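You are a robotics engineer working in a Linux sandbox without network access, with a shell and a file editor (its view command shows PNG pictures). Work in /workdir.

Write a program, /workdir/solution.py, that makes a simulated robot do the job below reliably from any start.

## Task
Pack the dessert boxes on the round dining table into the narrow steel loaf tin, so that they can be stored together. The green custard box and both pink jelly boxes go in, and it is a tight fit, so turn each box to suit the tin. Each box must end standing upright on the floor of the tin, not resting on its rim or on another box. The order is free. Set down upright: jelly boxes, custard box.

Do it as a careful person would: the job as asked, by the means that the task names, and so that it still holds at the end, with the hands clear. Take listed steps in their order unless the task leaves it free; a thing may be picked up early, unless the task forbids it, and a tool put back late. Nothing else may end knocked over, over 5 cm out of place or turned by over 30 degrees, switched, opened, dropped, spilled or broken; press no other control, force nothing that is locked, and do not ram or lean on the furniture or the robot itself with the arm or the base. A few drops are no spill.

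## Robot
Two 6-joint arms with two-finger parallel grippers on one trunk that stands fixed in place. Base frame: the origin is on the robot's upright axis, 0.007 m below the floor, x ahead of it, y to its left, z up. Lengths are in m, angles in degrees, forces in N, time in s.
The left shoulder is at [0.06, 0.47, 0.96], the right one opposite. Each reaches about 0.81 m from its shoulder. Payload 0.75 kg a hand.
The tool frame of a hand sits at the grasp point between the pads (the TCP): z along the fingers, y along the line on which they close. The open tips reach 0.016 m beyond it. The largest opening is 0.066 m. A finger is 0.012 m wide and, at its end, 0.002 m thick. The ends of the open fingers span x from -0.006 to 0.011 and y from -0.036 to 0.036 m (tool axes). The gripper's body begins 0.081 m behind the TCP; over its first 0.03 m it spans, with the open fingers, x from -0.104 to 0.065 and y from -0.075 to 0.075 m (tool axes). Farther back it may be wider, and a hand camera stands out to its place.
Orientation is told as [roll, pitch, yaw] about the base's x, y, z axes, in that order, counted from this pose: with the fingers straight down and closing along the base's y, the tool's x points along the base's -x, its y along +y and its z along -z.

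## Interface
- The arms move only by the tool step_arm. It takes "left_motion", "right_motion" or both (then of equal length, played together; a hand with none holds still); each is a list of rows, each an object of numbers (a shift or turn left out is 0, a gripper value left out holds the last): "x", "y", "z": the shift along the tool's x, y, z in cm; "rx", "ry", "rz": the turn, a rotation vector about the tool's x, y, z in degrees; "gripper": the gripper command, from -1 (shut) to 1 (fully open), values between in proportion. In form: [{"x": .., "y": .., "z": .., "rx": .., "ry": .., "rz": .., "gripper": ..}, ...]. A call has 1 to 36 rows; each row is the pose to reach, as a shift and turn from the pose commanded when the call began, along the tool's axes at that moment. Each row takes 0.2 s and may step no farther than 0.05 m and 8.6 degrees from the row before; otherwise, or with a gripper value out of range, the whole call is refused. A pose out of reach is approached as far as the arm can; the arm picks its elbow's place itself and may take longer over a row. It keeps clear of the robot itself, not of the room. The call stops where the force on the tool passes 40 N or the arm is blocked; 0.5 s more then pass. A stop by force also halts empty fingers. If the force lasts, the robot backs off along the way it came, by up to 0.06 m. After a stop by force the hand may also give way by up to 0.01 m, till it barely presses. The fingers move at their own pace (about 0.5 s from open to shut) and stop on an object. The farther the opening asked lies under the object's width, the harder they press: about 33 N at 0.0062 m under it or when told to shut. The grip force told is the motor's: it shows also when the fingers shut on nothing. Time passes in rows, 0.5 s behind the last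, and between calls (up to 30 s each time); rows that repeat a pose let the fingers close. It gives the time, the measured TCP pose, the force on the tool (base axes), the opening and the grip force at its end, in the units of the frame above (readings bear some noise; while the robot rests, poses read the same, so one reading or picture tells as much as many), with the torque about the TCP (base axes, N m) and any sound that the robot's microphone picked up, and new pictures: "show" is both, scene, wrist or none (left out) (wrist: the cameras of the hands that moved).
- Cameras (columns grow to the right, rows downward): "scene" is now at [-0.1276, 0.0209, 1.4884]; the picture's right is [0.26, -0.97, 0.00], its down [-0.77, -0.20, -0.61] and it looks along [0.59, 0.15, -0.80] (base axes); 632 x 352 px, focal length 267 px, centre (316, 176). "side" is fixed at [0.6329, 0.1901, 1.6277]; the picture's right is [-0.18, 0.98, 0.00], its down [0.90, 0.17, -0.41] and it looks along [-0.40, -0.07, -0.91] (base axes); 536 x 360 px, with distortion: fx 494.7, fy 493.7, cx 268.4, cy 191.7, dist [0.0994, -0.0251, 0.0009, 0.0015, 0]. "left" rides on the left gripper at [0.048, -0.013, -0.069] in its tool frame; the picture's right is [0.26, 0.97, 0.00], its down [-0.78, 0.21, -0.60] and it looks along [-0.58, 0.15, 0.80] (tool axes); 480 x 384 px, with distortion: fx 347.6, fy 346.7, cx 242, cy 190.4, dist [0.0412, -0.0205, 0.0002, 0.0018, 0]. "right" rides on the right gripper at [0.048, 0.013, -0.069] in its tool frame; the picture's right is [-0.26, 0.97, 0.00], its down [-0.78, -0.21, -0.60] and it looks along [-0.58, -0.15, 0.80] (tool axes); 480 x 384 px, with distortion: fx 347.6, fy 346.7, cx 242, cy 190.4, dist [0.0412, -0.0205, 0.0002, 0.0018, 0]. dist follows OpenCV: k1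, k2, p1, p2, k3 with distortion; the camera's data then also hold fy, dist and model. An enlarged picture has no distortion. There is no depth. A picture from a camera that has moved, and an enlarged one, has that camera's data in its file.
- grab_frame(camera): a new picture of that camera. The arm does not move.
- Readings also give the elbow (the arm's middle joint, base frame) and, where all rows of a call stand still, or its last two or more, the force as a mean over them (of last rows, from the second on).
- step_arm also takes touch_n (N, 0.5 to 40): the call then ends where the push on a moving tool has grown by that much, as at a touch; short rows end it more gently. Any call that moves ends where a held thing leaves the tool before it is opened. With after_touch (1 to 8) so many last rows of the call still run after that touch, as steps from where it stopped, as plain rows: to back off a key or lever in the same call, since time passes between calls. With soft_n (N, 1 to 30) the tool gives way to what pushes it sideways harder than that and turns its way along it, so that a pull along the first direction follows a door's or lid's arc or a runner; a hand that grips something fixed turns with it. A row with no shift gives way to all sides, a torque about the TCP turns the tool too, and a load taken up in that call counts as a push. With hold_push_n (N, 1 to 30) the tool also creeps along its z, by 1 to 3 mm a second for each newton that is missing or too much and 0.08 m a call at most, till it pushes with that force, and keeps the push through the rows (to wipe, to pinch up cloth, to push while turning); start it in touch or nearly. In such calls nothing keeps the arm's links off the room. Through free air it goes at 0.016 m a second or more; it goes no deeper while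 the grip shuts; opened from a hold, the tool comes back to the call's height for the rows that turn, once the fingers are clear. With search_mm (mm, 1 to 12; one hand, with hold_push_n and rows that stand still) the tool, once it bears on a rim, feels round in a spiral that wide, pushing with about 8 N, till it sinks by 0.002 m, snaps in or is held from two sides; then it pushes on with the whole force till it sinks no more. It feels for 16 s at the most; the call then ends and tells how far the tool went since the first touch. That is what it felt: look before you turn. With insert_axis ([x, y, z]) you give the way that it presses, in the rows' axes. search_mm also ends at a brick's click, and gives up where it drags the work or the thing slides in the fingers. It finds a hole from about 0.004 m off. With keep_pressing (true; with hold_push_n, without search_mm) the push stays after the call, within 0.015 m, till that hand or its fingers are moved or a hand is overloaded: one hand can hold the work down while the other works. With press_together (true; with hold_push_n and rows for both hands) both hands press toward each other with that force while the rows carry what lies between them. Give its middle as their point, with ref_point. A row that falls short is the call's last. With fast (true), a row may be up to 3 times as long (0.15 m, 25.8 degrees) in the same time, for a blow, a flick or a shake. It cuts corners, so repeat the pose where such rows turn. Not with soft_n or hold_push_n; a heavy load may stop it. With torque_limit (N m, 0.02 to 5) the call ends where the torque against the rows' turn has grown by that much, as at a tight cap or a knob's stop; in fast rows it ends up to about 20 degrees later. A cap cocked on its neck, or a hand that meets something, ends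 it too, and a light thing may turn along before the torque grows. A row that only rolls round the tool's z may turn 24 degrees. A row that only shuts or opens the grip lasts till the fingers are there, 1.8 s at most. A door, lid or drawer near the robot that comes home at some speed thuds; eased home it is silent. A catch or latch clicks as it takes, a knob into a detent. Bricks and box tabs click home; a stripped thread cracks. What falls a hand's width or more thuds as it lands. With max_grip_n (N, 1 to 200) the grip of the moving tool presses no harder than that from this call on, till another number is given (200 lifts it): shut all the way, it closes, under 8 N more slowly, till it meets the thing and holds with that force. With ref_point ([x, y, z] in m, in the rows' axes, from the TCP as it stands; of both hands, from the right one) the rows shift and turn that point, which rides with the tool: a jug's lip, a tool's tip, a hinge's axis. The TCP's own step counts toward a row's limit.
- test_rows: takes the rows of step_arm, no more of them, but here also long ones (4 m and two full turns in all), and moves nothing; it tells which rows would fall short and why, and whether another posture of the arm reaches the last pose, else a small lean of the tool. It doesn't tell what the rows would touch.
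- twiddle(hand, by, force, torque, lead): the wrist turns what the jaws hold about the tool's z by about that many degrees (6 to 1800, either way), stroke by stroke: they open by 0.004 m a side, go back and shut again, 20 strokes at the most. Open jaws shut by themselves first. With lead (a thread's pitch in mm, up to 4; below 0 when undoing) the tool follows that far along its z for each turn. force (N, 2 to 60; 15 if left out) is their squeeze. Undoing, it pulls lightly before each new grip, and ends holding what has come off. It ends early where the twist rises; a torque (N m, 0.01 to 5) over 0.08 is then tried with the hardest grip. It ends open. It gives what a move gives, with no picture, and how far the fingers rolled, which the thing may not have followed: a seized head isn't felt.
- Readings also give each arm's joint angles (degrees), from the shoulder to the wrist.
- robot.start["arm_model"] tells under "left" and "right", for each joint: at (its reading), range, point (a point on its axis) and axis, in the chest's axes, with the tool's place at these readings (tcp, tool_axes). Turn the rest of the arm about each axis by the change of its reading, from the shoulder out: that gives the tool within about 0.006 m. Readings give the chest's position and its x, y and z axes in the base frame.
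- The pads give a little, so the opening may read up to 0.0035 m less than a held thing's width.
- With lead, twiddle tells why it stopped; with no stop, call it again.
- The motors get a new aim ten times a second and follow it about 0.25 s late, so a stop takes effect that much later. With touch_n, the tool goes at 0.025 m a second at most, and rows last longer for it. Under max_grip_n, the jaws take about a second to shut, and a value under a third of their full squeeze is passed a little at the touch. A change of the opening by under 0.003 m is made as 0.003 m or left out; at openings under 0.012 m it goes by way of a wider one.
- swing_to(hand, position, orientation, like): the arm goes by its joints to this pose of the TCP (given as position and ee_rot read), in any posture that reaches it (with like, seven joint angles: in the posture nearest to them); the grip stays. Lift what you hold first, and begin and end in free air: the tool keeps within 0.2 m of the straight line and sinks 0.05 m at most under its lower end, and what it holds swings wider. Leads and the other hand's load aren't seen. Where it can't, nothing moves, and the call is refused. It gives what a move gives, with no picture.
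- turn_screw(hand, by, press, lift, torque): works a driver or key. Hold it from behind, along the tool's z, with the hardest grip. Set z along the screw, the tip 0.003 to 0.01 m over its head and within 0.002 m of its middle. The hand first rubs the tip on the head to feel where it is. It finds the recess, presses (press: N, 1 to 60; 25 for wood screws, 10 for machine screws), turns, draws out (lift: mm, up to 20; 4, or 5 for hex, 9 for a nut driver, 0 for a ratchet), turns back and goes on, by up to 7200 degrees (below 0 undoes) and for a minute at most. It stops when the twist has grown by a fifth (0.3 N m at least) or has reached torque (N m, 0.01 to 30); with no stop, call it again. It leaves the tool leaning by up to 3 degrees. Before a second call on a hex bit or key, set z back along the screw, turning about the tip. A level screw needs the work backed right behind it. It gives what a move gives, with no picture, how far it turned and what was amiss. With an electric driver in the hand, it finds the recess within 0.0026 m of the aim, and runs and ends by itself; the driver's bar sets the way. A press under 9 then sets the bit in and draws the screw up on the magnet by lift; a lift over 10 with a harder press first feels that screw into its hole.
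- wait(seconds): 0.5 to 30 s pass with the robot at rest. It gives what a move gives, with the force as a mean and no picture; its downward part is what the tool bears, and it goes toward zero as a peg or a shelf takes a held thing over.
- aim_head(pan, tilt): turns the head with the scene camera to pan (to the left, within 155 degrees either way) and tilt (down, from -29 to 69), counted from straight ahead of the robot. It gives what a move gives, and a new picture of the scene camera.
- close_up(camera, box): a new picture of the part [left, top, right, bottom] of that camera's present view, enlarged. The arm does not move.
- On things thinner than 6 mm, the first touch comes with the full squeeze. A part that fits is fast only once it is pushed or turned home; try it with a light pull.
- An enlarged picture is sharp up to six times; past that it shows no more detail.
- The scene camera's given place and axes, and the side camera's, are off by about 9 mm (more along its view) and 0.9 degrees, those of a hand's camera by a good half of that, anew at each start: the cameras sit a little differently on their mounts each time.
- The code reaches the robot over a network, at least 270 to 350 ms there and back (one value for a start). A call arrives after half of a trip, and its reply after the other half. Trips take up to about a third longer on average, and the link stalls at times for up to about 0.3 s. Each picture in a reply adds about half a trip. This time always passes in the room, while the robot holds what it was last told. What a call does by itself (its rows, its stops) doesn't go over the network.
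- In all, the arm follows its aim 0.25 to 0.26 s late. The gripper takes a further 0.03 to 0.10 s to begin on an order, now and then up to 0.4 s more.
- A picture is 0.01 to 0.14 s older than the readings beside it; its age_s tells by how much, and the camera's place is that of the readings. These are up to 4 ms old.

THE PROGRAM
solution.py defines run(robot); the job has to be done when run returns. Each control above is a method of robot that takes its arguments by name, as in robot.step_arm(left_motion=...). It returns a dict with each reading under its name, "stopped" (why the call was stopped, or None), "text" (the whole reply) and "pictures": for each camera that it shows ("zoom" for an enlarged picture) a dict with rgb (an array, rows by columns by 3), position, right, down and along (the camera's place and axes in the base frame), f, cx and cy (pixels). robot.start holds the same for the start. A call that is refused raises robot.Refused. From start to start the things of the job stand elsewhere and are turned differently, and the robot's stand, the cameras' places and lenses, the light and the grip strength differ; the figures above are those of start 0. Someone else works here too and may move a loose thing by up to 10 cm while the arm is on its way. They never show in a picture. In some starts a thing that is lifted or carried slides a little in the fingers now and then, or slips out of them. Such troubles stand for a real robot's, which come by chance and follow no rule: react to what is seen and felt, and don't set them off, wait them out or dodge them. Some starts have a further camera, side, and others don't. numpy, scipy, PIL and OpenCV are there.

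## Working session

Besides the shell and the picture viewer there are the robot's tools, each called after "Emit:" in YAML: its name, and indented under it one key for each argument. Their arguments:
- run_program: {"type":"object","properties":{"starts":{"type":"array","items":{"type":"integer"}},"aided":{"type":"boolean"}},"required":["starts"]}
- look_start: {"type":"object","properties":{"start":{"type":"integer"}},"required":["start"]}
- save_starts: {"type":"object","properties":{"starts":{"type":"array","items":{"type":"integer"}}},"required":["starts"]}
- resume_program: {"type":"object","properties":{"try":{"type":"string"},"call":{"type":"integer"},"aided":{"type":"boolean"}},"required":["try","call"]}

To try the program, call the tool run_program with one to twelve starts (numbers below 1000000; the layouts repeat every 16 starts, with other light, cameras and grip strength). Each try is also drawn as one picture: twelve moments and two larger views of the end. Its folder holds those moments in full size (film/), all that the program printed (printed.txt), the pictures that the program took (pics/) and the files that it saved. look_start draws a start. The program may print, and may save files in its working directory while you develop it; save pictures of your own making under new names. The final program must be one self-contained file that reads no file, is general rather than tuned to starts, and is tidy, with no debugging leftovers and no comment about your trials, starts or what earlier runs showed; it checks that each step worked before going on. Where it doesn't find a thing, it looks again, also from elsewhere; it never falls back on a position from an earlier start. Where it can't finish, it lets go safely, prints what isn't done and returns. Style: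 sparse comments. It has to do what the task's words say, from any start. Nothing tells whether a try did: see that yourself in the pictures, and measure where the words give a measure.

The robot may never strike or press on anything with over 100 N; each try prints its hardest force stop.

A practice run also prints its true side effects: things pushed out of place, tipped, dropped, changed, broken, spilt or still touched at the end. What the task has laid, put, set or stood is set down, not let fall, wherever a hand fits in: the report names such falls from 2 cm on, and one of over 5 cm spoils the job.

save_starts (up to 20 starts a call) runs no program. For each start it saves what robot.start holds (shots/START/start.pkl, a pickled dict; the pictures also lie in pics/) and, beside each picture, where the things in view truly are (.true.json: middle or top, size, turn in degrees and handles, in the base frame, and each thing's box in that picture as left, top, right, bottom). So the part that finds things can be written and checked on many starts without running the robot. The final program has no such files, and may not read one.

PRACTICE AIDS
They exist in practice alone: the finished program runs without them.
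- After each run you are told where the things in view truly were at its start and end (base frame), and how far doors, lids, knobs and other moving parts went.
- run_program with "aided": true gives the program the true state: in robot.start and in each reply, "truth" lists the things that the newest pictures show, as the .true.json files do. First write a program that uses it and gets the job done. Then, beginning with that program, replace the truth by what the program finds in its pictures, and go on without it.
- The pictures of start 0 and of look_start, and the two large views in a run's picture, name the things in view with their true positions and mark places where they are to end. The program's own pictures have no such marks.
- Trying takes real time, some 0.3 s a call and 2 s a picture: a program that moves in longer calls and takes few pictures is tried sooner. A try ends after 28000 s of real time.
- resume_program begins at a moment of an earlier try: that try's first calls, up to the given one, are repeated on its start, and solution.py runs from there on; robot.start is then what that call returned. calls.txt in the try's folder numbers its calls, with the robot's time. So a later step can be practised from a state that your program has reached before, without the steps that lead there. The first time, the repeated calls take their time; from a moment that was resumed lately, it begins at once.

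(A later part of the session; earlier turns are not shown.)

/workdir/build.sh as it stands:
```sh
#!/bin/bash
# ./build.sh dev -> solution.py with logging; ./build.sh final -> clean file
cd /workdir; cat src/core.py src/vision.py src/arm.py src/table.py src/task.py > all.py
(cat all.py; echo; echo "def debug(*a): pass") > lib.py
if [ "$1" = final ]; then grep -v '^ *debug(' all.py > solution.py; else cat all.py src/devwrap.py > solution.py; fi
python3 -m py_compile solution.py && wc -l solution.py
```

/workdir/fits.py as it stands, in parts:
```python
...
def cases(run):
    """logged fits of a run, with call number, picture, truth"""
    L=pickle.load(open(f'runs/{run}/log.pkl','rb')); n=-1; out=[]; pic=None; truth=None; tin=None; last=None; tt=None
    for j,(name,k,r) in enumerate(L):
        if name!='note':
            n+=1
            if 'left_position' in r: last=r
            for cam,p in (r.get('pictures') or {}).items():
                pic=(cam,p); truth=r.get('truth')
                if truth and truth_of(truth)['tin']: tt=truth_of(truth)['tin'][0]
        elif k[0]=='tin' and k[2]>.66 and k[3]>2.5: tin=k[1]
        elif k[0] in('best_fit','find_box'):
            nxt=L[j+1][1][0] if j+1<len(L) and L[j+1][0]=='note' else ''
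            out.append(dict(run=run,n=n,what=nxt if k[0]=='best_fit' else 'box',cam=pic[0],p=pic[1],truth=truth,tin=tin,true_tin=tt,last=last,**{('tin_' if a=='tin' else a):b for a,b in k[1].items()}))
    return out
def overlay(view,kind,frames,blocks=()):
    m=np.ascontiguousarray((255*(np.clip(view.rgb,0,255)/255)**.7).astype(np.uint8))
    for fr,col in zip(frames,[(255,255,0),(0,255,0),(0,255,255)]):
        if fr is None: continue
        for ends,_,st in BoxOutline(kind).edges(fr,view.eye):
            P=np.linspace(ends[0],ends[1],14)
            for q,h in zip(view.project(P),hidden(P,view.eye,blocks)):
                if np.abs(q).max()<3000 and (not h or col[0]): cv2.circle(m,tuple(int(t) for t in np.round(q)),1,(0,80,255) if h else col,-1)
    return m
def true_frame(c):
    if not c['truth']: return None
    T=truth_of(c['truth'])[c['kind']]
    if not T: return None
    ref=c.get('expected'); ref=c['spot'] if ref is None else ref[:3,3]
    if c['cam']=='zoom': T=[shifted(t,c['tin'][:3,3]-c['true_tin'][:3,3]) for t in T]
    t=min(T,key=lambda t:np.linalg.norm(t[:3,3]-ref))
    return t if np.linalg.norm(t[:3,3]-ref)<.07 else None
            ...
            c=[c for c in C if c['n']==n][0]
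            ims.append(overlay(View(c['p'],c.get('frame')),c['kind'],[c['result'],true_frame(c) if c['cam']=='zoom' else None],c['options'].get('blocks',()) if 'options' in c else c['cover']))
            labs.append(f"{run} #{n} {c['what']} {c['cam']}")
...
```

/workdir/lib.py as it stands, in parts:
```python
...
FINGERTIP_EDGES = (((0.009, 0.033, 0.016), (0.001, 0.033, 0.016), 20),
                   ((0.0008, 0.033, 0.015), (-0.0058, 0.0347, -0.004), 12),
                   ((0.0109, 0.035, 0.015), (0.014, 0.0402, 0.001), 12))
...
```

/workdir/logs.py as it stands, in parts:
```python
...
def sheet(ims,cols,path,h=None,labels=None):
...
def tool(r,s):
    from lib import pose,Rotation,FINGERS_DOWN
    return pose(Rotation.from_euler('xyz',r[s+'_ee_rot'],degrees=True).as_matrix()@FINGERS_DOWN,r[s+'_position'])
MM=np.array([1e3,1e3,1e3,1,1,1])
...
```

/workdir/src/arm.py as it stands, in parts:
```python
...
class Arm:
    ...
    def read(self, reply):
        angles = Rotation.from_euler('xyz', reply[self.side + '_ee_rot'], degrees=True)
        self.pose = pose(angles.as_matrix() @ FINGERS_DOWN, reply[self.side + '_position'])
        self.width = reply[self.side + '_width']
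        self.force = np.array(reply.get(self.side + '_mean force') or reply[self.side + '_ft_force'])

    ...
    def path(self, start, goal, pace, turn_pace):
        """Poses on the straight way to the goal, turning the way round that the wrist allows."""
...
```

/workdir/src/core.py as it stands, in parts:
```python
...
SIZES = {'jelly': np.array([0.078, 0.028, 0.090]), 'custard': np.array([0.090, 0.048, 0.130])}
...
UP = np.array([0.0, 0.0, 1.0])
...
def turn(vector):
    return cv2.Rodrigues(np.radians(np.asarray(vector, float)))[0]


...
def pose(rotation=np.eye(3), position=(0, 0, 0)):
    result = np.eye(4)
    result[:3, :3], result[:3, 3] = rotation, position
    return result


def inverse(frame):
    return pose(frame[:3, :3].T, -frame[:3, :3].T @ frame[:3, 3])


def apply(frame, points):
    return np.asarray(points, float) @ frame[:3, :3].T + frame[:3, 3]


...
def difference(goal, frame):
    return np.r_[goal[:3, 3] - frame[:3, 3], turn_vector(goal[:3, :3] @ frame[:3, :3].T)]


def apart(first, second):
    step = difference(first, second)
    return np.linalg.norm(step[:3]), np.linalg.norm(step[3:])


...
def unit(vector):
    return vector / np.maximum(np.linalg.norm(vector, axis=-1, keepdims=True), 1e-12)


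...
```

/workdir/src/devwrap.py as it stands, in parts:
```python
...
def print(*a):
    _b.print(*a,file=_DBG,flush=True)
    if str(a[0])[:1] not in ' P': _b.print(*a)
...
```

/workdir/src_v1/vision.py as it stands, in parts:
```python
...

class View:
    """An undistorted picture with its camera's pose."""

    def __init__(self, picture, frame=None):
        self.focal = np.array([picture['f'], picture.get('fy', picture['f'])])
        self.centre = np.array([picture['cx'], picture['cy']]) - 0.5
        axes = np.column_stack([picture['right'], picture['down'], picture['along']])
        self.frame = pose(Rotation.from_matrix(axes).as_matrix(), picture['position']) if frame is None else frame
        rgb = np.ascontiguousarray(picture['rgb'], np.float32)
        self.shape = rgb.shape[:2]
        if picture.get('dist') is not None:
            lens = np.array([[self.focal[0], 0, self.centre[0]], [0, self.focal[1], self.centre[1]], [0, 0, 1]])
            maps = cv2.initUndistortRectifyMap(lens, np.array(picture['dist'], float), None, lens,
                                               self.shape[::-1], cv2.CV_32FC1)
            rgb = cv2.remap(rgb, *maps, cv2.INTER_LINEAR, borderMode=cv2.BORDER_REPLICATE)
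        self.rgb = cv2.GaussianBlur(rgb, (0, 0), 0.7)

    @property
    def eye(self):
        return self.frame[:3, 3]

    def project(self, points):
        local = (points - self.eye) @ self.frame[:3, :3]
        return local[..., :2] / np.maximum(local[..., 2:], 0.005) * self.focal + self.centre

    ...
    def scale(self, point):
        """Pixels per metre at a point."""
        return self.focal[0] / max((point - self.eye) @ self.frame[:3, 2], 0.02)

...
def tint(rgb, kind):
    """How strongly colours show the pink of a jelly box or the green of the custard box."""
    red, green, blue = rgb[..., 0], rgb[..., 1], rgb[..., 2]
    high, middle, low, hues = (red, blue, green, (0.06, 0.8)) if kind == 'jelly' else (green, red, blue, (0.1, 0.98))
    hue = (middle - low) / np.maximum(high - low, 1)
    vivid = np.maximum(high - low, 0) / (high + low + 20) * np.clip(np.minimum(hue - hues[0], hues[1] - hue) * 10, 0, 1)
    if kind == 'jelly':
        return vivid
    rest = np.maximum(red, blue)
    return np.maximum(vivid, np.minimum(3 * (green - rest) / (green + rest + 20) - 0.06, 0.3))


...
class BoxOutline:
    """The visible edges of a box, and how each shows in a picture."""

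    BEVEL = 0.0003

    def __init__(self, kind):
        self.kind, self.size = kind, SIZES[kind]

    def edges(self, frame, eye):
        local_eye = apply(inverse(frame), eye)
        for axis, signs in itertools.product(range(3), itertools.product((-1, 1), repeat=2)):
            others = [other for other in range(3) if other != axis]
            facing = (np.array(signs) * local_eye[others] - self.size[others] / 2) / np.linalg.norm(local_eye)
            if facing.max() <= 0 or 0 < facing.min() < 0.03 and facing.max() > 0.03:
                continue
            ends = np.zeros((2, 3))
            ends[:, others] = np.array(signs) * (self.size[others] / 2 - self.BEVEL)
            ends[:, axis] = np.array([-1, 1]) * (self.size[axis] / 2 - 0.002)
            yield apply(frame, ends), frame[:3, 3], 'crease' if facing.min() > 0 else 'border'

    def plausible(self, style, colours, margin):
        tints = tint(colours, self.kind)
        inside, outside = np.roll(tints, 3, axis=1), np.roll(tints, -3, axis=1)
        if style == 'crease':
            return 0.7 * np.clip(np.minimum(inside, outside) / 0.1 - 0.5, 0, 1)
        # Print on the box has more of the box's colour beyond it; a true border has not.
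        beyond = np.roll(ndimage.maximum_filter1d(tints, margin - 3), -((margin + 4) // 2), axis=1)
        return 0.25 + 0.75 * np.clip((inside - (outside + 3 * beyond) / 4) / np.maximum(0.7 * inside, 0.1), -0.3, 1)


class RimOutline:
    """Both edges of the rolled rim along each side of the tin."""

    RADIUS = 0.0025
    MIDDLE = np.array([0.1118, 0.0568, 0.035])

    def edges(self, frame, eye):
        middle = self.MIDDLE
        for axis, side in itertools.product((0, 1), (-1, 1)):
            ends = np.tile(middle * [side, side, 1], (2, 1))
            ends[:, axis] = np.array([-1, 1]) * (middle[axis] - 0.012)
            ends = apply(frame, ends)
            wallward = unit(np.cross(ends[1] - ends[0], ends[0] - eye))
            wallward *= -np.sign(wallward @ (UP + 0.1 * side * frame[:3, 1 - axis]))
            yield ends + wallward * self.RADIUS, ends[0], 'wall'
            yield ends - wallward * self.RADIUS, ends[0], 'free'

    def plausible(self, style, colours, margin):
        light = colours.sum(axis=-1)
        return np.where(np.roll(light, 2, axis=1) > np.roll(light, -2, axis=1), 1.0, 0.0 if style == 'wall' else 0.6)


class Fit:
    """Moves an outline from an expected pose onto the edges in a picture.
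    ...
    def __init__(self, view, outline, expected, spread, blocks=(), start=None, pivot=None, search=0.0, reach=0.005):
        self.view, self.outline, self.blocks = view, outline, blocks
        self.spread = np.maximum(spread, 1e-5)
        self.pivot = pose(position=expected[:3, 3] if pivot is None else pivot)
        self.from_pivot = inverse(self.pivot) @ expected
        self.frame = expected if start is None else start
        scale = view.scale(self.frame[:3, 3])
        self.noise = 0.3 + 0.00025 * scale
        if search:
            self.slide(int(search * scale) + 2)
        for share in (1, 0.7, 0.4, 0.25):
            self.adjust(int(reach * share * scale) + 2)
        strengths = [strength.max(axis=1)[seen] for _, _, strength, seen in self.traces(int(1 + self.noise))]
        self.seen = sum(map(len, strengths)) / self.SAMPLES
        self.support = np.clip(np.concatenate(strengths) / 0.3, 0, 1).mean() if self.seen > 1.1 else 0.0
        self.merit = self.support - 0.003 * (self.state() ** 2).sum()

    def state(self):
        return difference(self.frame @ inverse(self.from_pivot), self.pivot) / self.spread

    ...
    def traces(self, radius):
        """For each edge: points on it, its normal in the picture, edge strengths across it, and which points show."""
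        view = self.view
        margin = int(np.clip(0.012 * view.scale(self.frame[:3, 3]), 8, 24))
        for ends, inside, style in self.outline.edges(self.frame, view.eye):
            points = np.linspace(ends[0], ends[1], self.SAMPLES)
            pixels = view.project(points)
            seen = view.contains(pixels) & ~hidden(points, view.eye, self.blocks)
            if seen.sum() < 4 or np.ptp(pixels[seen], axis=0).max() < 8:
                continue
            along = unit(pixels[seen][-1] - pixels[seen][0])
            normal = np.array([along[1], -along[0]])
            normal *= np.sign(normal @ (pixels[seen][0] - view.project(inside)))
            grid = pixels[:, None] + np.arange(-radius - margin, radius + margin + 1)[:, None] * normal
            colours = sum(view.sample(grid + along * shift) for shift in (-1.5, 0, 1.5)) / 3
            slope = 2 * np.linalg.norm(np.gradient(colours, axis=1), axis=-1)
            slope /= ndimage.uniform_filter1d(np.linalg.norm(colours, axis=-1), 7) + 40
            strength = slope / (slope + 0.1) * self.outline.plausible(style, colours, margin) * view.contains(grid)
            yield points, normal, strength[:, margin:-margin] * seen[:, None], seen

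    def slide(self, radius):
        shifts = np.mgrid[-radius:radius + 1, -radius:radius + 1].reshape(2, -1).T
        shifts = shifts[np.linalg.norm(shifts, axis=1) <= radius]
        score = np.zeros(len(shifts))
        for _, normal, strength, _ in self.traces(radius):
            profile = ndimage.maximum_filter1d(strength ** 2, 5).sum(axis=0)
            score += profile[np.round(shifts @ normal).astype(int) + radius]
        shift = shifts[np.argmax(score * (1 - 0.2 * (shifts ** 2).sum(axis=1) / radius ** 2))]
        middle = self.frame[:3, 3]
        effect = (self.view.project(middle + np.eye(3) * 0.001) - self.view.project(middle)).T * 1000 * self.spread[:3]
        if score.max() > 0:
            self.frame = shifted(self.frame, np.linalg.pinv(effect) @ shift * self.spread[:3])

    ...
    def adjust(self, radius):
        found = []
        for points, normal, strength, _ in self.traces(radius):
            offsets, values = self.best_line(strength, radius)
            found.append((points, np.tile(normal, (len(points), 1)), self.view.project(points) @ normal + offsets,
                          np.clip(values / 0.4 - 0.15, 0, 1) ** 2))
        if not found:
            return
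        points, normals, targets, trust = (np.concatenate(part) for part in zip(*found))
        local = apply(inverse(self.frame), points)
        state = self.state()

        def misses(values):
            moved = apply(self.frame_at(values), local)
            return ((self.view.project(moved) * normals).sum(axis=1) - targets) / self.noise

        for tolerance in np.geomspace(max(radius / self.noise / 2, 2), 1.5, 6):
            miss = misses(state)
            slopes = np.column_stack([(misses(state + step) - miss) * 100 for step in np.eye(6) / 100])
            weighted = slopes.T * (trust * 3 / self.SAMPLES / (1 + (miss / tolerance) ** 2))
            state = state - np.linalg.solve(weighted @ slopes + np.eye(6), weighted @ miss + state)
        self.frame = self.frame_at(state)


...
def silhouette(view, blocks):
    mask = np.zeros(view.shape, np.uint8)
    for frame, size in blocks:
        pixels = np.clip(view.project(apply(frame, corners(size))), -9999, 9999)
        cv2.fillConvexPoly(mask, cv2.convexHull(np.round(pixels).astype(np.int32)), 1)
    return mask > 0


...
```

```bash
cd /workdir && cat > ed.py <<'E'
def sub(path, old, new):
    s=open(path).read(); assert s.count(old)==1,(path,old,s.count(old)); open(path,'w').write(s.replace(old,new))
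def between(path, a, b, new):
    s=open(path).read(); assert s.count(a)==1,(path,a,s.count(a)); i=s.index(a); j=s.index(b,i) if b else len(s); open(path,'w').write(s[:i]+new+s[j:])
E
python3 - <<'E'
import sys; sys.path.insert(0,'/workdir')
from ed import *
V='src/vision.py'
sub(V,'''    """An undistorted picture with its camera's pose."""

    def __init__(self, picture, frame=None):''','''    """An undistorted picture with its camera's pose, its colours balanced so that the table top is grey."""

    def __init__(self, picture, balance=None):''')
sub(V," if frame is None else frame\n","\n")
sub(V,'''        self.rgb = cv2.GaussianBlur(rgb, (0, 0), 0.7)
''','''        self.balance = grey_balance(rgb) if balance is None else balance
        self.rgb = cv2.GaussianBlur(rgb, (0, 0), 0.7) * self.balance
''')
sub(V,'''class View:''','''def grey_balance(rgb):
    colours = cv2.blur(rgb, (5, 5))[::4, ::4].reshape(-1, 3) + 1
    paleness = colours.min(axis=1) * (colours.min(axis=1) > 0.68 * colours.max(axis=1))
    grey = np.median(colours[paleness >= np.percentile(paleness, 55)], axis=0)
    return grey.mean() / grey


class View:''')
between(V,"    high, middle, low, hues =","    if kind == 'jelly':\n        return vivid",'''    high, middle, low, hues = (red, blue, green, (0.0, 0.7)) if kind == 'jelly' else (green, red, blue, (0.2, 1.15))
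    hue = (middle - low) / np.maximum(high - low, 1)
    vivid = np.maximum(high - low, 0) / (high + low + 20) * np.clip(np.minimum(hue - hues[0], hues[1] - hue) * 14, 0, 1)
''')
between(V,"    def edges(self, frame, eye):\n        local_eye","class RimOutline",'''    def edges(self, frame, eye):
        """For each edge: its ends, a point on its better seen face, its style and its weight."""
        local_eye = apply(inverse(frame), eye)
        for axis, signs in itertools.product(range(3), itertools.product((-1, 1), repeat=2)):
            normals = np.delete(np.eye(3), axis, axis=0) * np.array(signs)[:, None]
            middle = normals.sum(axis=0) * (self.size / 2 - self.BEVEL)
            facing = normals @ unit(local_eye - middle)
            if facing.max() > 0.03:
                half = np.eye(3)[axis] * (self.size / 2 - 0.002)
                style = 'crease' if facing.min() > 0.03 else 'border' if facing.max() > self.GLOSSY else 'faint'
                yield (apply(frame, [middle - half, middle + half]), apply(frame, normals[facing.argmax()] * self.size / 2),
                       style, min(facing.max() / self.GLOSSY, 1) ** 2)

    def plausible(self, style, colours, margin):
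        tints = tint(colours, self.kind)
        inside, outside = np.roll(tints, 3, axis=1), np.roll(tints, -3, axis=1)
        if style == 'crease':
            return 0.7 * np.clip(inside / 0.1 - 0.5, 0, 1)
        # Print on the box has more of the box's colour beyond it; a true border has not.
        beyond = np.roll(ndimage.maximum_filter1d(tints, margin - 3), -((margin + 4) // 2), axis=1)
        step = np.clip((inside - (outside + 3 * beyond) / 4) / np.maximum(0.7 * inside, 0.1), -0.3, 1)
        return 0.5 + 0.5 * step if style == 'faint' else 0.25 + 0.75 * step


''')
sub(V,"    BEVEL = 0.0003\n","    BEVEL = 0.0003\n    # A face seen at less than this cosine loses its colour in the gloss.\n    GLOSSY = 0.3\n")
sub(V,"ends[0], 'wall'","ends[0], 'wall', 1.0"); sub(V,"ends[0], 'free'","ends[0], 'free', 1.0")
between(V,"        strengths = [strength.max","    def state(self)",'''        self.seen = borne_out = 0.0
        for _, _, strength, weights in self.traces(int(1 + self.noise)):
            self.seen += weights.mean()
            borne_out += (np.clip(strength.max(axis=1) / 0.3, 0, 1) * weights).mean()
        self.support = borne_out / max(self.seen, 1.5)

''')
sub(V,"for ends, inside, style in self.outline","for ends, inside, style, weight in self.outline")
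sub(V,"* seen[:, None], seen\n","* seen[:, None], seen * weight\n")
sub(V,"edge strengths across it, and which points show.","edge strengths across it and the points' weights.")
sub(V,'''        for _, normal, strength, _ in self.traces(radius):
            profile = ndimage.maximum_filter1d(strength ** 2, 5).sum(axis=0)''','''        for _, normal, strength, weights in self.traces(radius):
            profile = weights @ ndimage.maximum_filter1d(strength ** 2, 5)''')
sub(V,"for points, normal, strength, _ in self.traces(radius):","for points, normal, strength, weights in self.traces(radius):")
sub(V,"np.clip(values / 0.4 - 0.15, 0, 1) ** 2))","np.clip(values / 0.4 - 0.15, 0, 1) ** 2 * weights))")
sub('fits.py',"for ends,_,st in BoxOutline","for ends,_,st,_w in BoxOutline")
sub('fits.py',"View(c['p'],c.get('frame'))","view_of(c)")
sub('fits.py',"def overlay(",'''def view_of(c):
    v=View(c['p'],c['bal'])
    if 'frame' in c: v.frame=c['frame']
    return v
def overlay(''')
sub('fits.py',"tt=None\n","tt=None; bal={}\n")
sub('fits.py',"                pic=(cam,p);","                if cam=='zoom' and 'zoom' not in bal: bal['zoom']=View(p).balance\n                pic=(cam,p);")
sub('fits.py',"            out.append(dict(run=run,","            if nxt=='sight': bal[pic[0]]=View(pic[1]).balance\n            out.append(dict(bal=bal[pic[0]],run=run,")
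E
./build.sh dev; cat > b1.py <<'E'
# candidate features for logged best_fit cases
import os; os.environ['OMP_NUM_THREADS']='1'; os.environ['OPENBLAS_NUM_THREADS']='1'
from fits import *
cv2.setNumThreads(1)
from multiprocessing import Pool
def err(c,v,f,t):
    if t is None: return None
    t=min((t@pose(turn(UP*a)) for a in (0,180)),key=lambda x:apart(x,f)[1])
    if c['cam']=='zoom':
        P=[UP*SIZES[c['kind']][2]*k for k in(-.5,.5)]
        return (v.project(apply(f,P))-v.project(apply(t,P))).ravel()/v.scale(t[:3,3])*1000
    top=pose(position=UP*SIZES[c['kind']][2]/2)
    return difference(f@top,t@top)*MM
def work(a):
    run,what=a; out=[]
    C=[c for c in cases(run) if c['what']==what]
    for c in C[:{'sight':8,'held':20}.get(what,22)]:
        v=view_of(c); t=true_frame(c); mask=cv2.morphologyEx((tint(v.rgb,c['kind'])>.13).astype(np.uint8),cv2.MORPH_CLOSE,np.ones((15,15),np.uint8))
        F=[Fit(v,BoxOutline(c['kind']),c['expected'],c['spread'],start=s,**c['options']) for s in c['starts']]
        out.append(dict(run=run,n=c['n'],cam=c['cam'],kind=c['kind'],old=err(c,v,c['result'],t),F=[dict(frame=f.frame,s=f.support,seen=f.seen,prior=(f.state()**2).sum(),cov=mask[silhouette(v,[(f.frame,SIZES[c['kind']]+.002)])].sum(),e=err(c,v,f.frame,t)) for f in F]))
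    return out
if __name__=='__main__':
    runs=sorted(r.split('/')[1] for g in sys.argv[2:] for r in glob.glob(f'runs/{g}*'))
    for what in sys.argv[1].split(','):
        with Pool(2) as p: R=sum(p.map(work,[(r,what) for r in runs],1),[])
        pickle.dump(R,open(f'/tmp/b_{what}.pkl','wb')); print(what,len(R))
E
time python3 b1.py held,sight 006
cat > b2.py <<'E'
import pickle,numpy as np,itertools,sys
np.set_printoptions(precision=1,suppress=True,linewidth=170)
def pick(r,s0,al,be):
    m=max(f['cov'] for f in r['F'])+1
    return max(r['F'],key=lambda f:(f['s']-s0)*f['seen']+al*f['cov']/m-be*f['prior'])
if __name__=='__main__':
    R=[r for r in pickle.load(open('/tmp/b_held.pkl','rb')) if r['old'] is not None]
    bad=lambda e:np.abs(e).max()>5
    print(len(R),'old bad',sum(bad(r['old']) for r in R),'oracle',sum(all(bad(f['e']) for f in r['F']) for r in R))
    for s0 in (.4,.6,.75): print(s0,[[sum(bad(pick(r,s0,al,be)['e']) for r in R) for be in(0,.02,.05)] for al in (0,3,8)])
    E=np.array([pick(r,.6,5,.02)['e'] for r in R]); print(np.median(E,0),E.std(0))
    for r in R:
        f=pick(r,.6,5,.02)
        if bad(f['e']) or f['s']<.75: print(r['run'],r['n'],r['kind'],f['e'],'%.2f %.1f'%(f['s'],f['seen']),r['old'])
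E
python3 b2.py
```

```text
1228 solution.py
held 82
sight 58
82 old bad 23 oracle 6
0.4 [[np.int64(9), np.int64(9), np.int64(9)], [np.int64(10), np.int64(10), np.int64(10)], [np.int64(10), np.int64(10), np.int64(10)]]
0.6 [[np.int64(9), np.int64(9), np.int64(10)], [np.int64(10), np.int64(10), np.int64(10)], [np.int64(10), np.int64(10), np.int64(10)]]
0.75 [[np.int64(15), np.int64(16), np.int64(10)], [np.int64(10), np.int64(10), np.int64(10)], [np.int64(10), np.int64(10), np.int64(10)]]
[-0.3 -0.5 -0.5 -0.8] [1.7 2.8 2.6 2.8]
006_start36 39 jelly [-1.1 -0.2 -5.8 -0.1] 0.98 4.5 [ -8.1 -13.5 -10.4 -12.9]
006_start36 47 jelly [-1.4 -0.8 -6.1 -0.2] 0.97 4.3 [ -8.1 -14.  -10.5 -13.3]
006_start38 140 jelly [-4.3 -0.7 -5.5 -0.8] 0.98 4.4 [-6.1 -0.7 -6.2 -0.8]
006_start42 45 jelly [-6.6  0.1 -1.6 -0.1] 0.98 4.1 [-8.9 -0.1 -3.2 -0.1]
006_start42 52 jelly [-3.2  0.1 -5.8 -0.4] 0.97 4.2 [-5.7 -0.  -5.5 -0.5]
006_start43 89 jelly [3.  0.4 1.4 2.6] 0.67 1.0 [3.  0.4 1.4 2.6]
006_start43 91 jelly [2.4 0.3 1.5 2.8] 0.67 1.0 [2.4 0.3 1.5 2.8]
006_start43 93 jelly [2.2 0.3 1.6 2.8] 0.67 1.0 [2.3 0.3 1.6 2.8]
006_start43 95 jelly [2.3 0.3 1.6 2.9] 0.67 1.0 [2.3 0.3 1.6 2.9]
006_start43 97 jelly [2.2 0.3 1.6 2.9] 0.67 1.0 [2.3 0.3 1.6 2.9]
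006_start43 99 jelly [2.3 0.3 1.6 2.9] 0.67 1.0 [2.2 0.3 1.6 2.9]
006_start43 160 jelly [ 1.3 -8.7 -3.4 -7.5] 0.92 4.0 [-0.5 -8.6 -2.5 -7.6]
006_start43 165 jelly [ -0.8 -12.2  -3.6 -10. ] 0.92 4.2 [ -2.2 -11.8  -3.5 -14.4]
006_start43 168 jelly [  0.1 -11.5  -5.8 -12.1] 0.94 4.3 [  0.1 -13.9  -8.1 -12.1]
006_start43 171 jelly [ -0.4 -11.    0.7  -6.8] 0.92 4.5 [  0.4 -13.8   1.3 -16.3]
006_start43 175 jelly [  0.  -13.9  -0.3 -13.1] 0.93 4.5 [  0.3 -13.3   0.6 -16.5]
real	0m36.891s
user	1m9.241s
sys	0m1.199s
```

```bash
cd /workdir && cat > b3.py <<'E'
from fits import *
from b2 import pick
what=sys.argv[1]; R={(r['run'],r['n']):r for r in pickle.load(open(f'/tmp/b_{what}.pkl','rb'))}
ims=[];labs=[]
for a in sys.argv[3:]:
    run,calls=a.split(':'); C=cases(run)
    for n in map(int,calls.split(',')):
        c=[c for c in C if c['n']==n][0]; f=pick(R[run,n],.6,5,.02); v=view_of(c)
        m=overlay(v,c['kind'],[f['frame'],true_frame(c) if c['cam']=='zoom' else None],c['options'].get('blocks',()))
        if c['cam']=='zoom':
            x,y=np.clip(v.project(f['frame'][:3,3]),[80,110],[552,242]).astype(int); m=cv2.resize(m[y-110:y+110,x-80:x+80],None,fx=2,fy=2,interpolation=cv2.INTER_CUBIC)
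        ims.append(m); labs.append(f"{run} #{n} {f['s']:.2f}")
sheet(ims,int(sys.argv[2]),'/tmp/a.png',labels=labs)
E
python3 b3.py held 5 006_start36:39 006_start38:140 006_start42:45,52 006_start43:160
cat > b4.py <<'E'
from b2 import *
for what in sys.argv[1].split(','):
    R=[r for r in pickle.load(open(f'/tmp/b_{what}.pkl','rb')) if r['old'] is not None]
    print(what,len(R))
    for r in R:
        f=pick(r,.6,5,.02)
        if len(sys.argv)>2 or np.abs(f['e'][:3]).max()>13 or np.abs(f['e'][3:]).max()>6 or f['s']<.8 or np.abs(f['e']-r['old']).max()>4: print(r['run'][9:],r['n'],r['cam'][0],r['kind'][0],f['e'],'%.2f %.1f'%(f['s'],f['seen']),r['old'])
E
python3 b4.py sight
```

```text
sight 58
34 65 r j [-4.6  2.3 -0.6  1.8  1.1 -0.5] 1.00 6.1 [-2.3  2.1 -5.1  2.1 -2.5 -0.7]
38 113 l j [-2.9  5.1  0.7  1.8 -1.6 -1.5] 0.97 6.5 [ 0.3  6.  -5.2  5.9 -5.8 -0.6]
39 10 l j [ 9.9  2.9 -6.2  1.1  5.2  3.1] 0.90 7.0 [ 0.8  2.  -0.7  1.6 -1.1  3.1]
40 132 l j [-2.9  3.  -1.7 -0.6  1.9 -1.3] 0.93 6.4 [-0.6  3.3 -6.5 -0.6 -1.8 -0.9]
40 195 l j [ 1.5  6.7  0.2  0.3  1.3 -1.6] 1.00 4.1 [ 0.9  6.7 -3.1 -0.8  5.4 -1.7]
40 252 l j [ 1.7  6.5  0.3  0.4  1.4 -0.7] 1.00 4.1 [ 1.7  6.5 -2.1  1.5  5.8 -0.9]
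41 127 r j [-1.2 10.3  0.9  1.9 -1.6  0.4] 1.00 6.2 [ 1.6  9.2 -4.5 -1.3 -5.   0.7]
42 10 l j [ 2.5 -6.4  0.8  1.2 -2.9 -4.9] 0.95 6.7 [ 3.6 -6.2 -2.8  1.  -7.6 -4.8]
43 129 r j [ 5.5 -0.7 -0.6 -2.1 -3.3  2. ] 0.99 4.9 [ 6.7 -1.1 -3.3 -7.  -6.   1.9]
43 203 l j [-5.2 10.   3.5  1.1 -5.   2.7] 0.76 5.5 [ 13.5  15.7 -21.1  -1.5 -17.3   1. ]
43 247 l j [-5.   9.3  4.6  1.  -4.   2.8] 0.83 4.9 [  7.8  13.  -14.4  -0.4 -12.8   1.2]
43 268 l j [-5.3  9.8  5.2  1.1 -4.1  2.6] 0.81 5.0 [  8.9  14.1 -16.1  -0.1 -13.8   1.2]
43 290 l j [ 1.4 10.8 -0.5 -0.3 -0.9  3.3] 0.74 5.8 [  7.6  13.8 -14.8   1.7 -13.2   1.7]
45 10 l j [-1.8  0.6 -0.3  0.1 -0.5 -1.4] 0.99 5.8 [ 0.5  1.6 -4.7  5.9 -3.2 -1.1]
```

View /tmp/a.png

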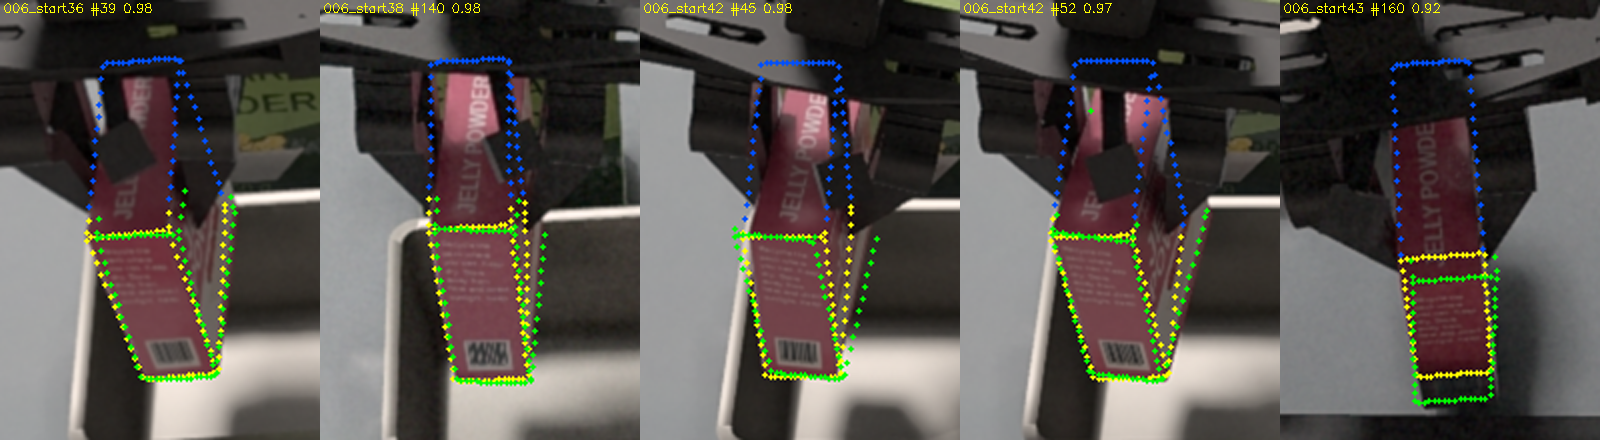

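```bash
cd /workdir && cat > b5.py <<'E'
import os; os.environ['OMP_NUM_THREADS']='1'; os.environ['OPENBLAS_NUM_THREADS']='1'
from fits import *
cv2.setNumThreads(1)
from multiprocessing import Pool
if len(sys.argv)>1: exec(sys.argv[1])
def work(run):
    out=[]
    for c in [c for c in cases(run) if c['what']=='hold'][:30:2]:
        v=view_of(c); T=tool(c['last'],c['cam'])
        def rel(f):
            h=inverse(T)@f; n=h[:3,1]*np.sign(h[1,1])
            return np.r_[np.degrees(n[2]),np.degrees(n[0]),apply(inverse(h),[0,0,0])[1]*1000*np.sign(h[1,1])]
        h=inverse(T)@c['result']; n=h[:3,1]*np.sign(h[1,1]); h=pose(turn(np.degrees(np.cross(n,[0,1,0]))))@h; h[1,3]=0
        f=Fit(v,BoxOutline(c['kind']),T@h,[.003,.003,.006,3,3,3],**c['options'])
        out.append((c['cam'][0]+c['kind'][0],rel(c['result']),rel(f.frame),f.support,c['n']))
    return run,out
with Pool(2) as p: R=p.map(work,sorted(r.split('/')[1] for r in glob.glob('runs/006*')),1)
A=[]
for run,o in R:
    s=run[9:]
    for k in sorted({x[0] for x in o}):
        N=np.array([x[2] for x in o if x[0]==k and x[3]>.6]); A+=[np.r_[x[1],x[2]] for x in o if x[0]==k and x[3]>.6]
        s+=f" {k} {np.median(N,0)}±{N.std(0)} s{min(x[3] for x in o if x[0]==k):.2f}"
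    if len(sys.argv)==1: print(s)
print(np.sqrt((np.array(A)**2).mean(0)),np.abs(A).max(0))
E
python3 b5.py; python3 b5.py "BoxOutline.GLOSSY=.4"
```

```text
34 lc [0.2 0.4 0.1]±[0.  0.1 0. ] s0.96 lj [ 0.1  0.2 -0.2]±[0.2 0.1 0. ] s0.92 rj [-0.4 -0.4 -0.3]±[0.2 0.1 0.2] s0.99
35 lc [ 0.3  0.1 -0.1]±[0.1 0.1 0.2] s0.98
36 lj [ 1.1  0.1 -0.6]±[0.6 0.2 0.3] s0.59
37 lj [ 0.8 -0.4  0.1]±[0.6 0.5 0.2] s1.00 rj [ 0.  -0.   0.7]±[0. 0. 0.] s1.00
38 lc [ 0.2  0.1 -0.5]±[0.1 0.1 0.1] s0.97 lj [ 3.6  0.4 -1.4]±[0.6 0.1 0.1] s0.99 rj [-0.3  0.3 -0.1]±[1.  0.2 0.1] s0.95
39 lc [-0.1 -0.1 -0.1]±[1.  0.3 0.3] s0.98 lj [-0.3 -0.1 -0.4]±[0.7 0.1 0.2] s1.00 rj [0.1 0.1 0.2]±[0.2 0.1 0. ] s1.00
40 lj [-0.2 -0.1 -0.3]±[0.9 0.2 0.2] s1.00 rj [0.  0.4 0.4]±[0.2 0.1 0.1] s0.98
41 lc [ 0.4  0.2 -1.1]±[0.  0.1 0.1] s0.98 lj [ 0.4  0.  -0.2]±[0.1 0.1 0.3] s0.99 rj [-2.7 -0.4  0.4]±[0.7 0.4 0.2] s0.97
42 lc [ 1.3 -0.   0.2]±[0.  0.1 0.1] s0.96 lj [ 3.4  0.5 -1.4]±[1.3 0.1 0.3] s0.87 rj [ 0.3 -0.1 -0.2]±[0.2 0.  0. ] s1.00
43 lj [ 0.1 -0.   0.4]±[0.8 0.2 0.1] s0.83 rj [0.1 0.7 0.3]±[0.7 0.5 2.4] s0.42
44 lc [ 1.   0.1 -0.2]±[0.7 0.  0.1] s0.96
45 lj [-0.   0.1 -0.5]±[0.9 0.1 0.8] s0.79 rj [-0.6  0.2  0.1]±[0.2 0.2 0.2] s1.00
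[2.  1.4 2.2 1.5 0.4 1. ] [9.6 7.2 8.3 5.7 1.8 5.9]
[2.  1.4 2.2 1.5 0.4 1. ] [9.6 7.2 8.3 5.6 1.8 5.9]
```

```bash
cd /workdir && python3 b1.py approach 006 && python3 b4.py approach | head -40; for s in 38 41 42; do grep -E "approach 0 |PLAN" runs/006_start$s/dbg.txt | cut -c1-40 | tr '\n' ';'; echo; done
```

```text
approach 183
approach 183
41 22 l j [-0.1  0.3 -1.1  3.9 -0.5 -4.8] 0.99 4.2 [ 0.3  0.5 -2.2  8.7 -1.7 -4.6]
41 129 r j [-3.2  8.3 -2.1 -1.  -4.3  0.9] 0.99 3.0 [-1.6  7.4 -4.6 -5.5 -4.8  0.6]
42 13 l j [-1.5 -3.6 -1.4  1.1 -6.7 -5.8] 1.00 2.8 [ 1.8 -2.6 -4.7  3.3 -7.2 -6.2]
42 16 l j [-2.1 -4.5 -1.7  2.9 -6.4 -5.8] 1.00 2.8 [-2.1 -4.5 -1.7  2.9 -6.3 -5.8]
42 29 l j [-2.2 -5.5 -1.2  2.  -3.  -5.4] 0.99 4.4 [-1.4 -4.8 -3.   7.4 -4.4 -5.1]
42 31 l j [-2.9 -5.9 -2.1  5.9 -4.4 -5.7] 0.95 4.2 [-1.4 -5.4 -3.6 10.  -4.6 -5.7]
43 131 r j [ 1.5  0.  -3.1 -6.7 -5.4  2.5] 1.00 2.7 [ 1.5 -0.  -3.1 -6.7 -5.4  2.5]
43 136 r j [ 1.   0.6 -2.6 -6.2 -5.2  2.6] 1.00 2.8 [ 1.   0.6 -2.6 -6.2 -5.2  2.6]
43 142 r j [-0.7  2.3 -3.  -6.8 -4.1  2.8] 0.83 3.6 [ -1.1   0.2  -6.3 -11.4  -4.7   3.1]
43 144 r j [ -1.8   1.9  -4.5 -11.5  -4.2   2.6] 0.90 2.9 [ -1.4   1.1  -5.6 -12.5  -4.4   2.8]
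43 205 l j [ 15.1   8.6 -21.1  -1.6 -17.4   1.1] 0.72 2.6 [ 15.1   8.6 -21.1  -1.6 -17.4   1.1]
43 207 l j [ 15.1  11.  -20.5  -1.6 -17.1  -0.7] 0.73 2.7 [ 15.1  10.9 -20.5  -1.5 -17.2  -0.7]
43 211 l j [  9.8  12.5 -27.2  -1.7 -17.5  -0.1] 0.40 3.5 [  8.9  12.8 -25.1  -1.7 -18.3  -0.4]
43 249 l j [  1.7   6.2  -9.2  -0.6 -12.6   0.7] 0.85 2.5 [  1.5   6.2  -9.   -0.6 -12.6   0.8]
43 252 l j [ -4.    5.8  -4.5  -0.5 -12.1   0.6] 0.94 2.6 [ -3.5   5.8  -4.8  -0.5 -12.1   0.7]
43 254 l j [ -5.2   5.9  -3.6  -0.5 -11.7   0.6] 0.93 2.7 [ -5.3   5.8  -3.6  -0.4 -11.7   0.7]
43 257 l j [ -2.3   4.9  -1.   -0.8 -10.4  -0.1] 0.54 4.4 [ -4.    7.5  -6.5  -0.5 -10.8  -1.7]
43 270 l j [  3.9   6.3 -11.   -0.3 -13.8   1.2] 0.82 2.5 [  3.7   6.3 -10.9  -0.3 -13.8   1.3]
 #8 PLAN jelly 1.84 right 180 0 0.018 -1; #17 approach 0 [-0.6 1.3 0.7|0.0 0.6 0.; #63 PLAN jelly 1.86 right 180 0 0.018 -; #73 approach 0 [-1.2 1.0 0.5|-0.4 0.1 0; #111 PLAN jelly 1.95 left 0 0 0.018 1 <; #124 approach 0 [-0.0 -1.2 0.6|0.8 -0.5; #167 PLAN custard 2.71 left 0 -25 0.018; #178 approach 0 [-0.4 -2.0 0.4|0.2 0.0 ;
 #8 PLAN jelly 1.76 left 180 0 0.018 1 <; #17 approach 0 [-0.9 -4.0 0.7|-0.0 0.5 ; #22 approach 0 [1.5 1.4 -1.0|4.3 -1.5 0; #70 PLAN jelly 4.32 right 180 0 0.018 -; #80 approach 0 [-2.4 -0.3 0.1|2.2 0.2 0; #125 PLAN jelly 3.72 right 180 0 0.018 ; #137 approach 0 [-3.2 1.1 3.2|4.7 2.4 0; #140 approach 0 [0.4 -0.0 0.6|2.0 0.3 -; #187 PLAN custard 2.35 left 0 -20 0.018; #202 approach 0 [-2.2 -3.6 -0.3|0.9 -0.; #206 approach 0 [0.5 -0.1 0.6|0.3 0.0 -;
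 #8 PLAN jelly 1.88 left 0 0 0.018 1 <32; #26 approach 0 [-4.4 -1.9 2.0|0.7 2.5 0; #29 approach 0 [2.1 2.3 -1.5|4.4 -1.2 0; #31 approach 0 [0.2 0.2 -0.5|2.6 -0.4 -; #79 PLAN jelly 1.94 right 180 0 0.018 -; #90 approach 0 [0.8 -0.4 0.5|-0.0 -0.4 ; #129 PLAN jelly 2.39 left 180 0 0.018 1; #139 approach 0 [-1.9 0.7 -1.9|3.1 -0.2; #187 PLAN custard 1.07 left 180 0 0.018; #200 approach 0 [-3.2 -0.9 -0.3|-0.0 0.; #205 approach 0 [0.2 -0.4 0.3|-0.1 0.3 ;
```

```bash
cd /workdir && python3 b3.py approach 3 006_start41:22,80 006_start42:31 006_start43:140,144 006_start38:124
```

```text
(no output)
```

View /tmp/a.png

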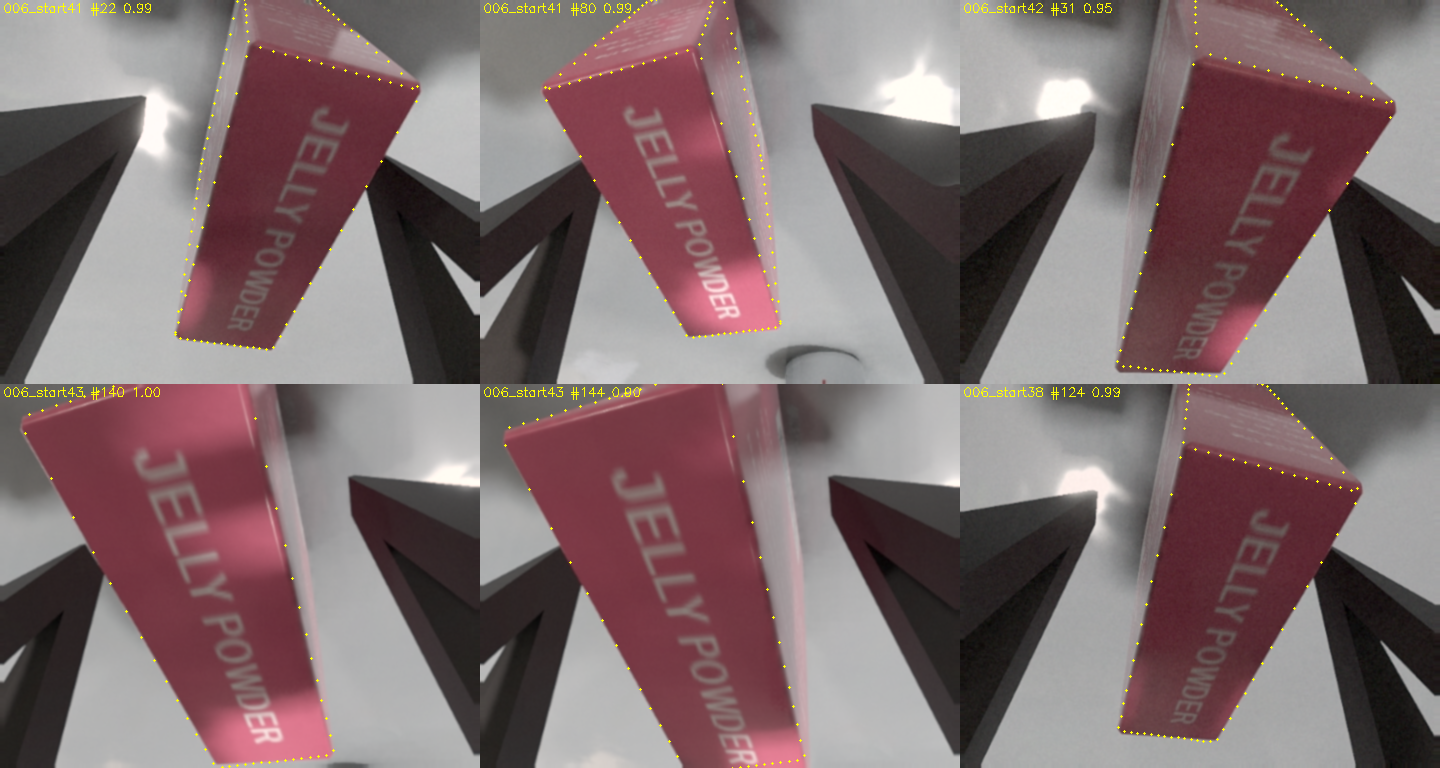

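```bash
cd /workdir && python3 - <<'E'
from ed import *
V='src/vision.py'
between(V,"            if facing.max() > 0.03:","    def plausible(self, style, colours, margin):\n        tints",'''            weight = np.interp(facing.max(), self.GLOSSY, (0, 1))
            if weight > 0:
                half = np.eye(3)[axis] * (self.size / 2 - 0.002)
                yield (apply(frame, [middle - half, middle + half]), apply(frame, normals[facing.argmax()] * self.size / 2),
                       'crease' if facing.min() > 0.03 else 'border', weight)

''')
sub(V,"GLOSSY = 0.3\n","GLOSSY = (0.15, 0.35)\n")
sub(V,"# A face seen at less than this cosine loses its colour in the gloss.","# Cosines of the viewing angle between which a face gets its colour back from the gloss.")
sub(V,'''        step = np.clip((inside - (outside + 3 * beyond) / 4) / np.maximum(0.7 * inside, 0.1), -0.3, 1)
        return 0.5 + 0.5 * step if style == 'faint' else 0.25 + 0.75 * step
''','''        return 0.25 + 0.75 * np.clip((inside - (outside + 3 * beyond) / 4) / np.maximum(0.7 * inside, 0.1), -0.3, 1)
''')
sub('b5.py',"T@h,[.003,.003,.006,3,3,3]","T@pose(turn([PERT*(-1)**len(out),0,0]))@h,[.003,.003,.006,3,3,3]")
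sub('b5.py',"if len(sys.argv)>1: exec","PERT=3\nif len(sys.argv)>1: exec")
sub('b5.py',"print(np.sqrt((np.array(A)**2).mean(0)),np.abs(A).max(0))","print(sys.argv[1:],np.sqrt((np.array(A)**2).mean(0))[3:],np.abs(A).max(0)[3:],{k:np.median([x[2] for _,o in R for x in o if x[0]==k],0) for k in ('lj','rj','lc')})")
E
./build.sh dev; for v in "BoxOutline.GLOSSY=(.15,.35)" "BoxOutline.GLOSSY=(.25,.4)" "BoxOutline.GLOSSY=(.08,.25)" "BoxOutline.BEVEL=.0006" "BoxOutline.BEVEL=.0001"; do python3 b5.py "$v"; done
```

```text
1227 solution.py
['BoxOutline.GLOSSY=(.15,.35)'] [1.9 0.4 0.9] [5.8 1.7 3.7] {'lj': array([ 1. , -0. , -0.3]), 'rj': array([-0.8,  0.2,  0. ]), 'lc': array([ 0.6, -0. , -0.2])}
['BoxOutline.GLOSSY=(.25,.4)'] [1.9 0.4 0.9] [5.8 1.7 3.7] {'lj': array([ 1. , -0. , -0.3]), 'rj': array([-0.9,  0.1,  0. ]), 'lc': array([ 0.6, -0. , -0.2])}
['BoxOutline.GLOSSY=(.08,.25)'] [1.9 0.4 0.8] [5.9 1.8 3.7] {'lj': array([ 0.8,  0. , -0.3]), 'rj': array([-0.3,  0.1,  0.1]), 'lc': array([ 0.6, -0. , -0.2])}
['BoxOutline.BEVEL=.0006'] [1.8 0.4 0.9] [5.7 1.7 5.1] {'lj': array([ 0.8,  0.1, -0.2]), 'rj': array([-0.6,  0. , -0.1]), 'lc': array([ 0.5, -0. , -0.1])}
['BoxOutline.BEVEL=.0001'] [2.  0.5 1. ] [5.9 1.8 3.9] {'lj': array([ 1.1, -0. , -0.4]), 'rj': array([-0.9,  0.2,  0.2]), 'lc': array([ 0.6,  0. , -0.2])}
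```

```bash
cd /workdir && python3 - <<'E'
from ed import *
sub('b5.py',"f.support,c['n']))","f.support,c['n'],overlay(v,c['kind'],[f.frame,T@h],c['options']['blocks']) if abs(rel(f.frame)[0])>3 else None))")
open('b5.py','a').write('''
W=[max(((abs(x[2][0]),run,x) for x in o if x[3]>.6),key=lambda t:t[0]) for run,o in R]; W=sorted(W,key=lambda t:-t[0])[:6]
W=[w for w in W if w[0]>3]
if W: sheet([w[2][5] for w in W],3,'/tmp/a.png',labels=[f"{w[1]} {w[2][4]} {w[2][2]}" for w in W])
''')
E
python3 b5.py pass
```

```text
['pass'] [1.9 0.4 0.9] [5.8 1.7 3.7] {'lj': array([ 1. , -0. , -0.3]), 'rj': array([-0.8,  0.2,  0. ]), 'lc': array([ 0.6, -0. , -0.2])}
```

View /tmp/a.png

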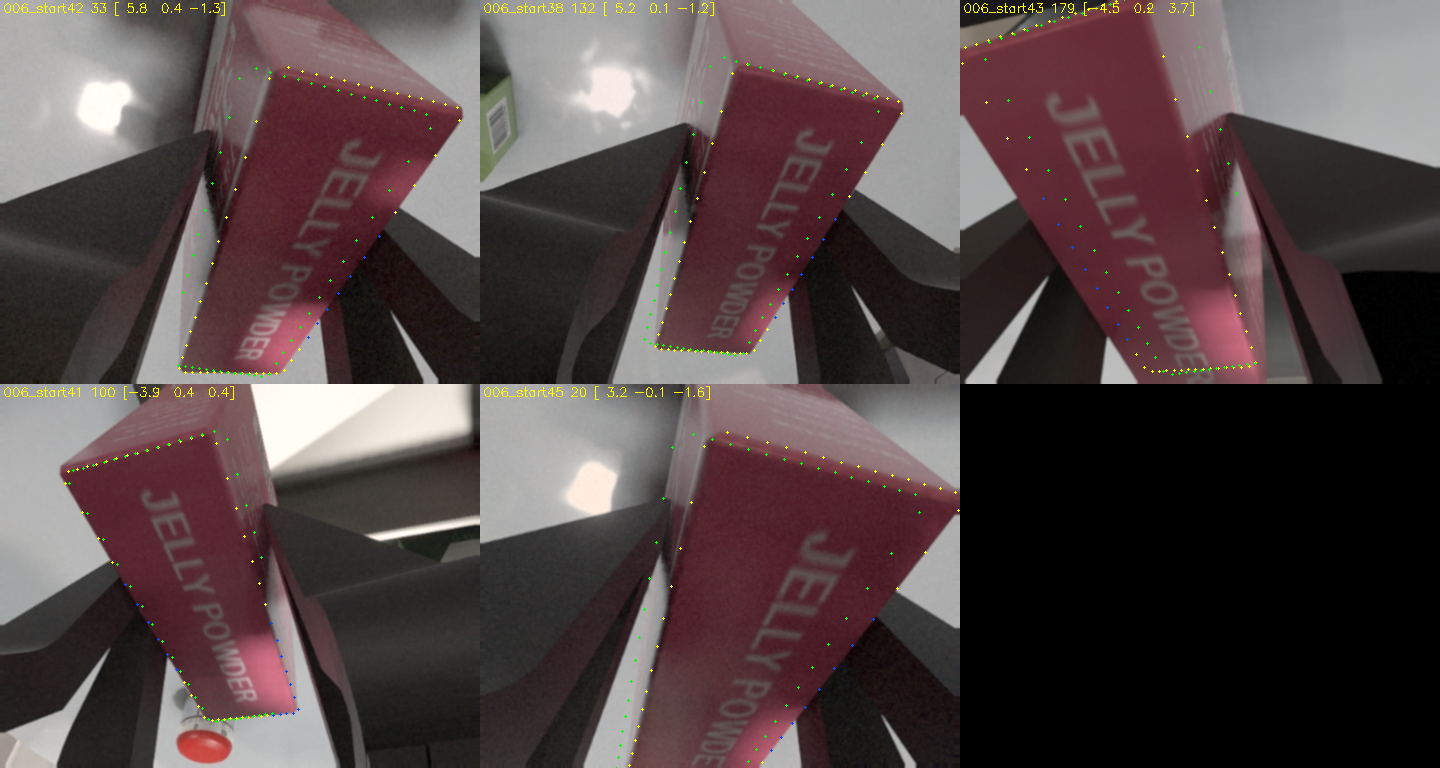

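```bash
cd /workdir && cat > b6.py <<'E'
from fits import *
ims=[];labs=[]
for a in sys.argv[1:]:
    run,calls=a.split(':'); C=cases(run)
    for n in map(int,calls.split(',')):
        c=[c for c in C if c['n']==n][0]; v=view_of(c); nom=View(c['p']).frame
        L0=pickle.load(open(f'runs/{run}/log.pkl','rb'))[0][2]; mount=inverse(tool(L0,c['cam']))@View(L0['pictures'][c['cam']]).frame
        T=nom@inverse(mount); w=c['last'][c['cam']+'_width']
        m=np.ascontiguousarray((255*(np.clip(v.rgb,0,255)/255)**.6).astype(np.uint8))
        for side in(-1,1):
            for s,e,k in FINGERTIP_EDGES:
                for q in v.project(apply(T,(np.linspace(s,e,8)+[0,w/2-.033,0])*[1,side,1])): cv2.circle(m,tuple(int(t) for t in np.round(q)),1,(0,255,255),-1)
        ims.append(m); labs.append(f"{run} {n} mount {(inverse(T)@v.frame-mount)[:3,3]*1000} dT {(T-tool(c['last'],c['cam']))[:3,3]*1000}")
sheet(ims,3,'/tmp/a.png',labels=labs)
E
python3 b6.py 006_start38:113,132 006_start42:10,33 006_start43:129,179
```

```text
(no output)
```

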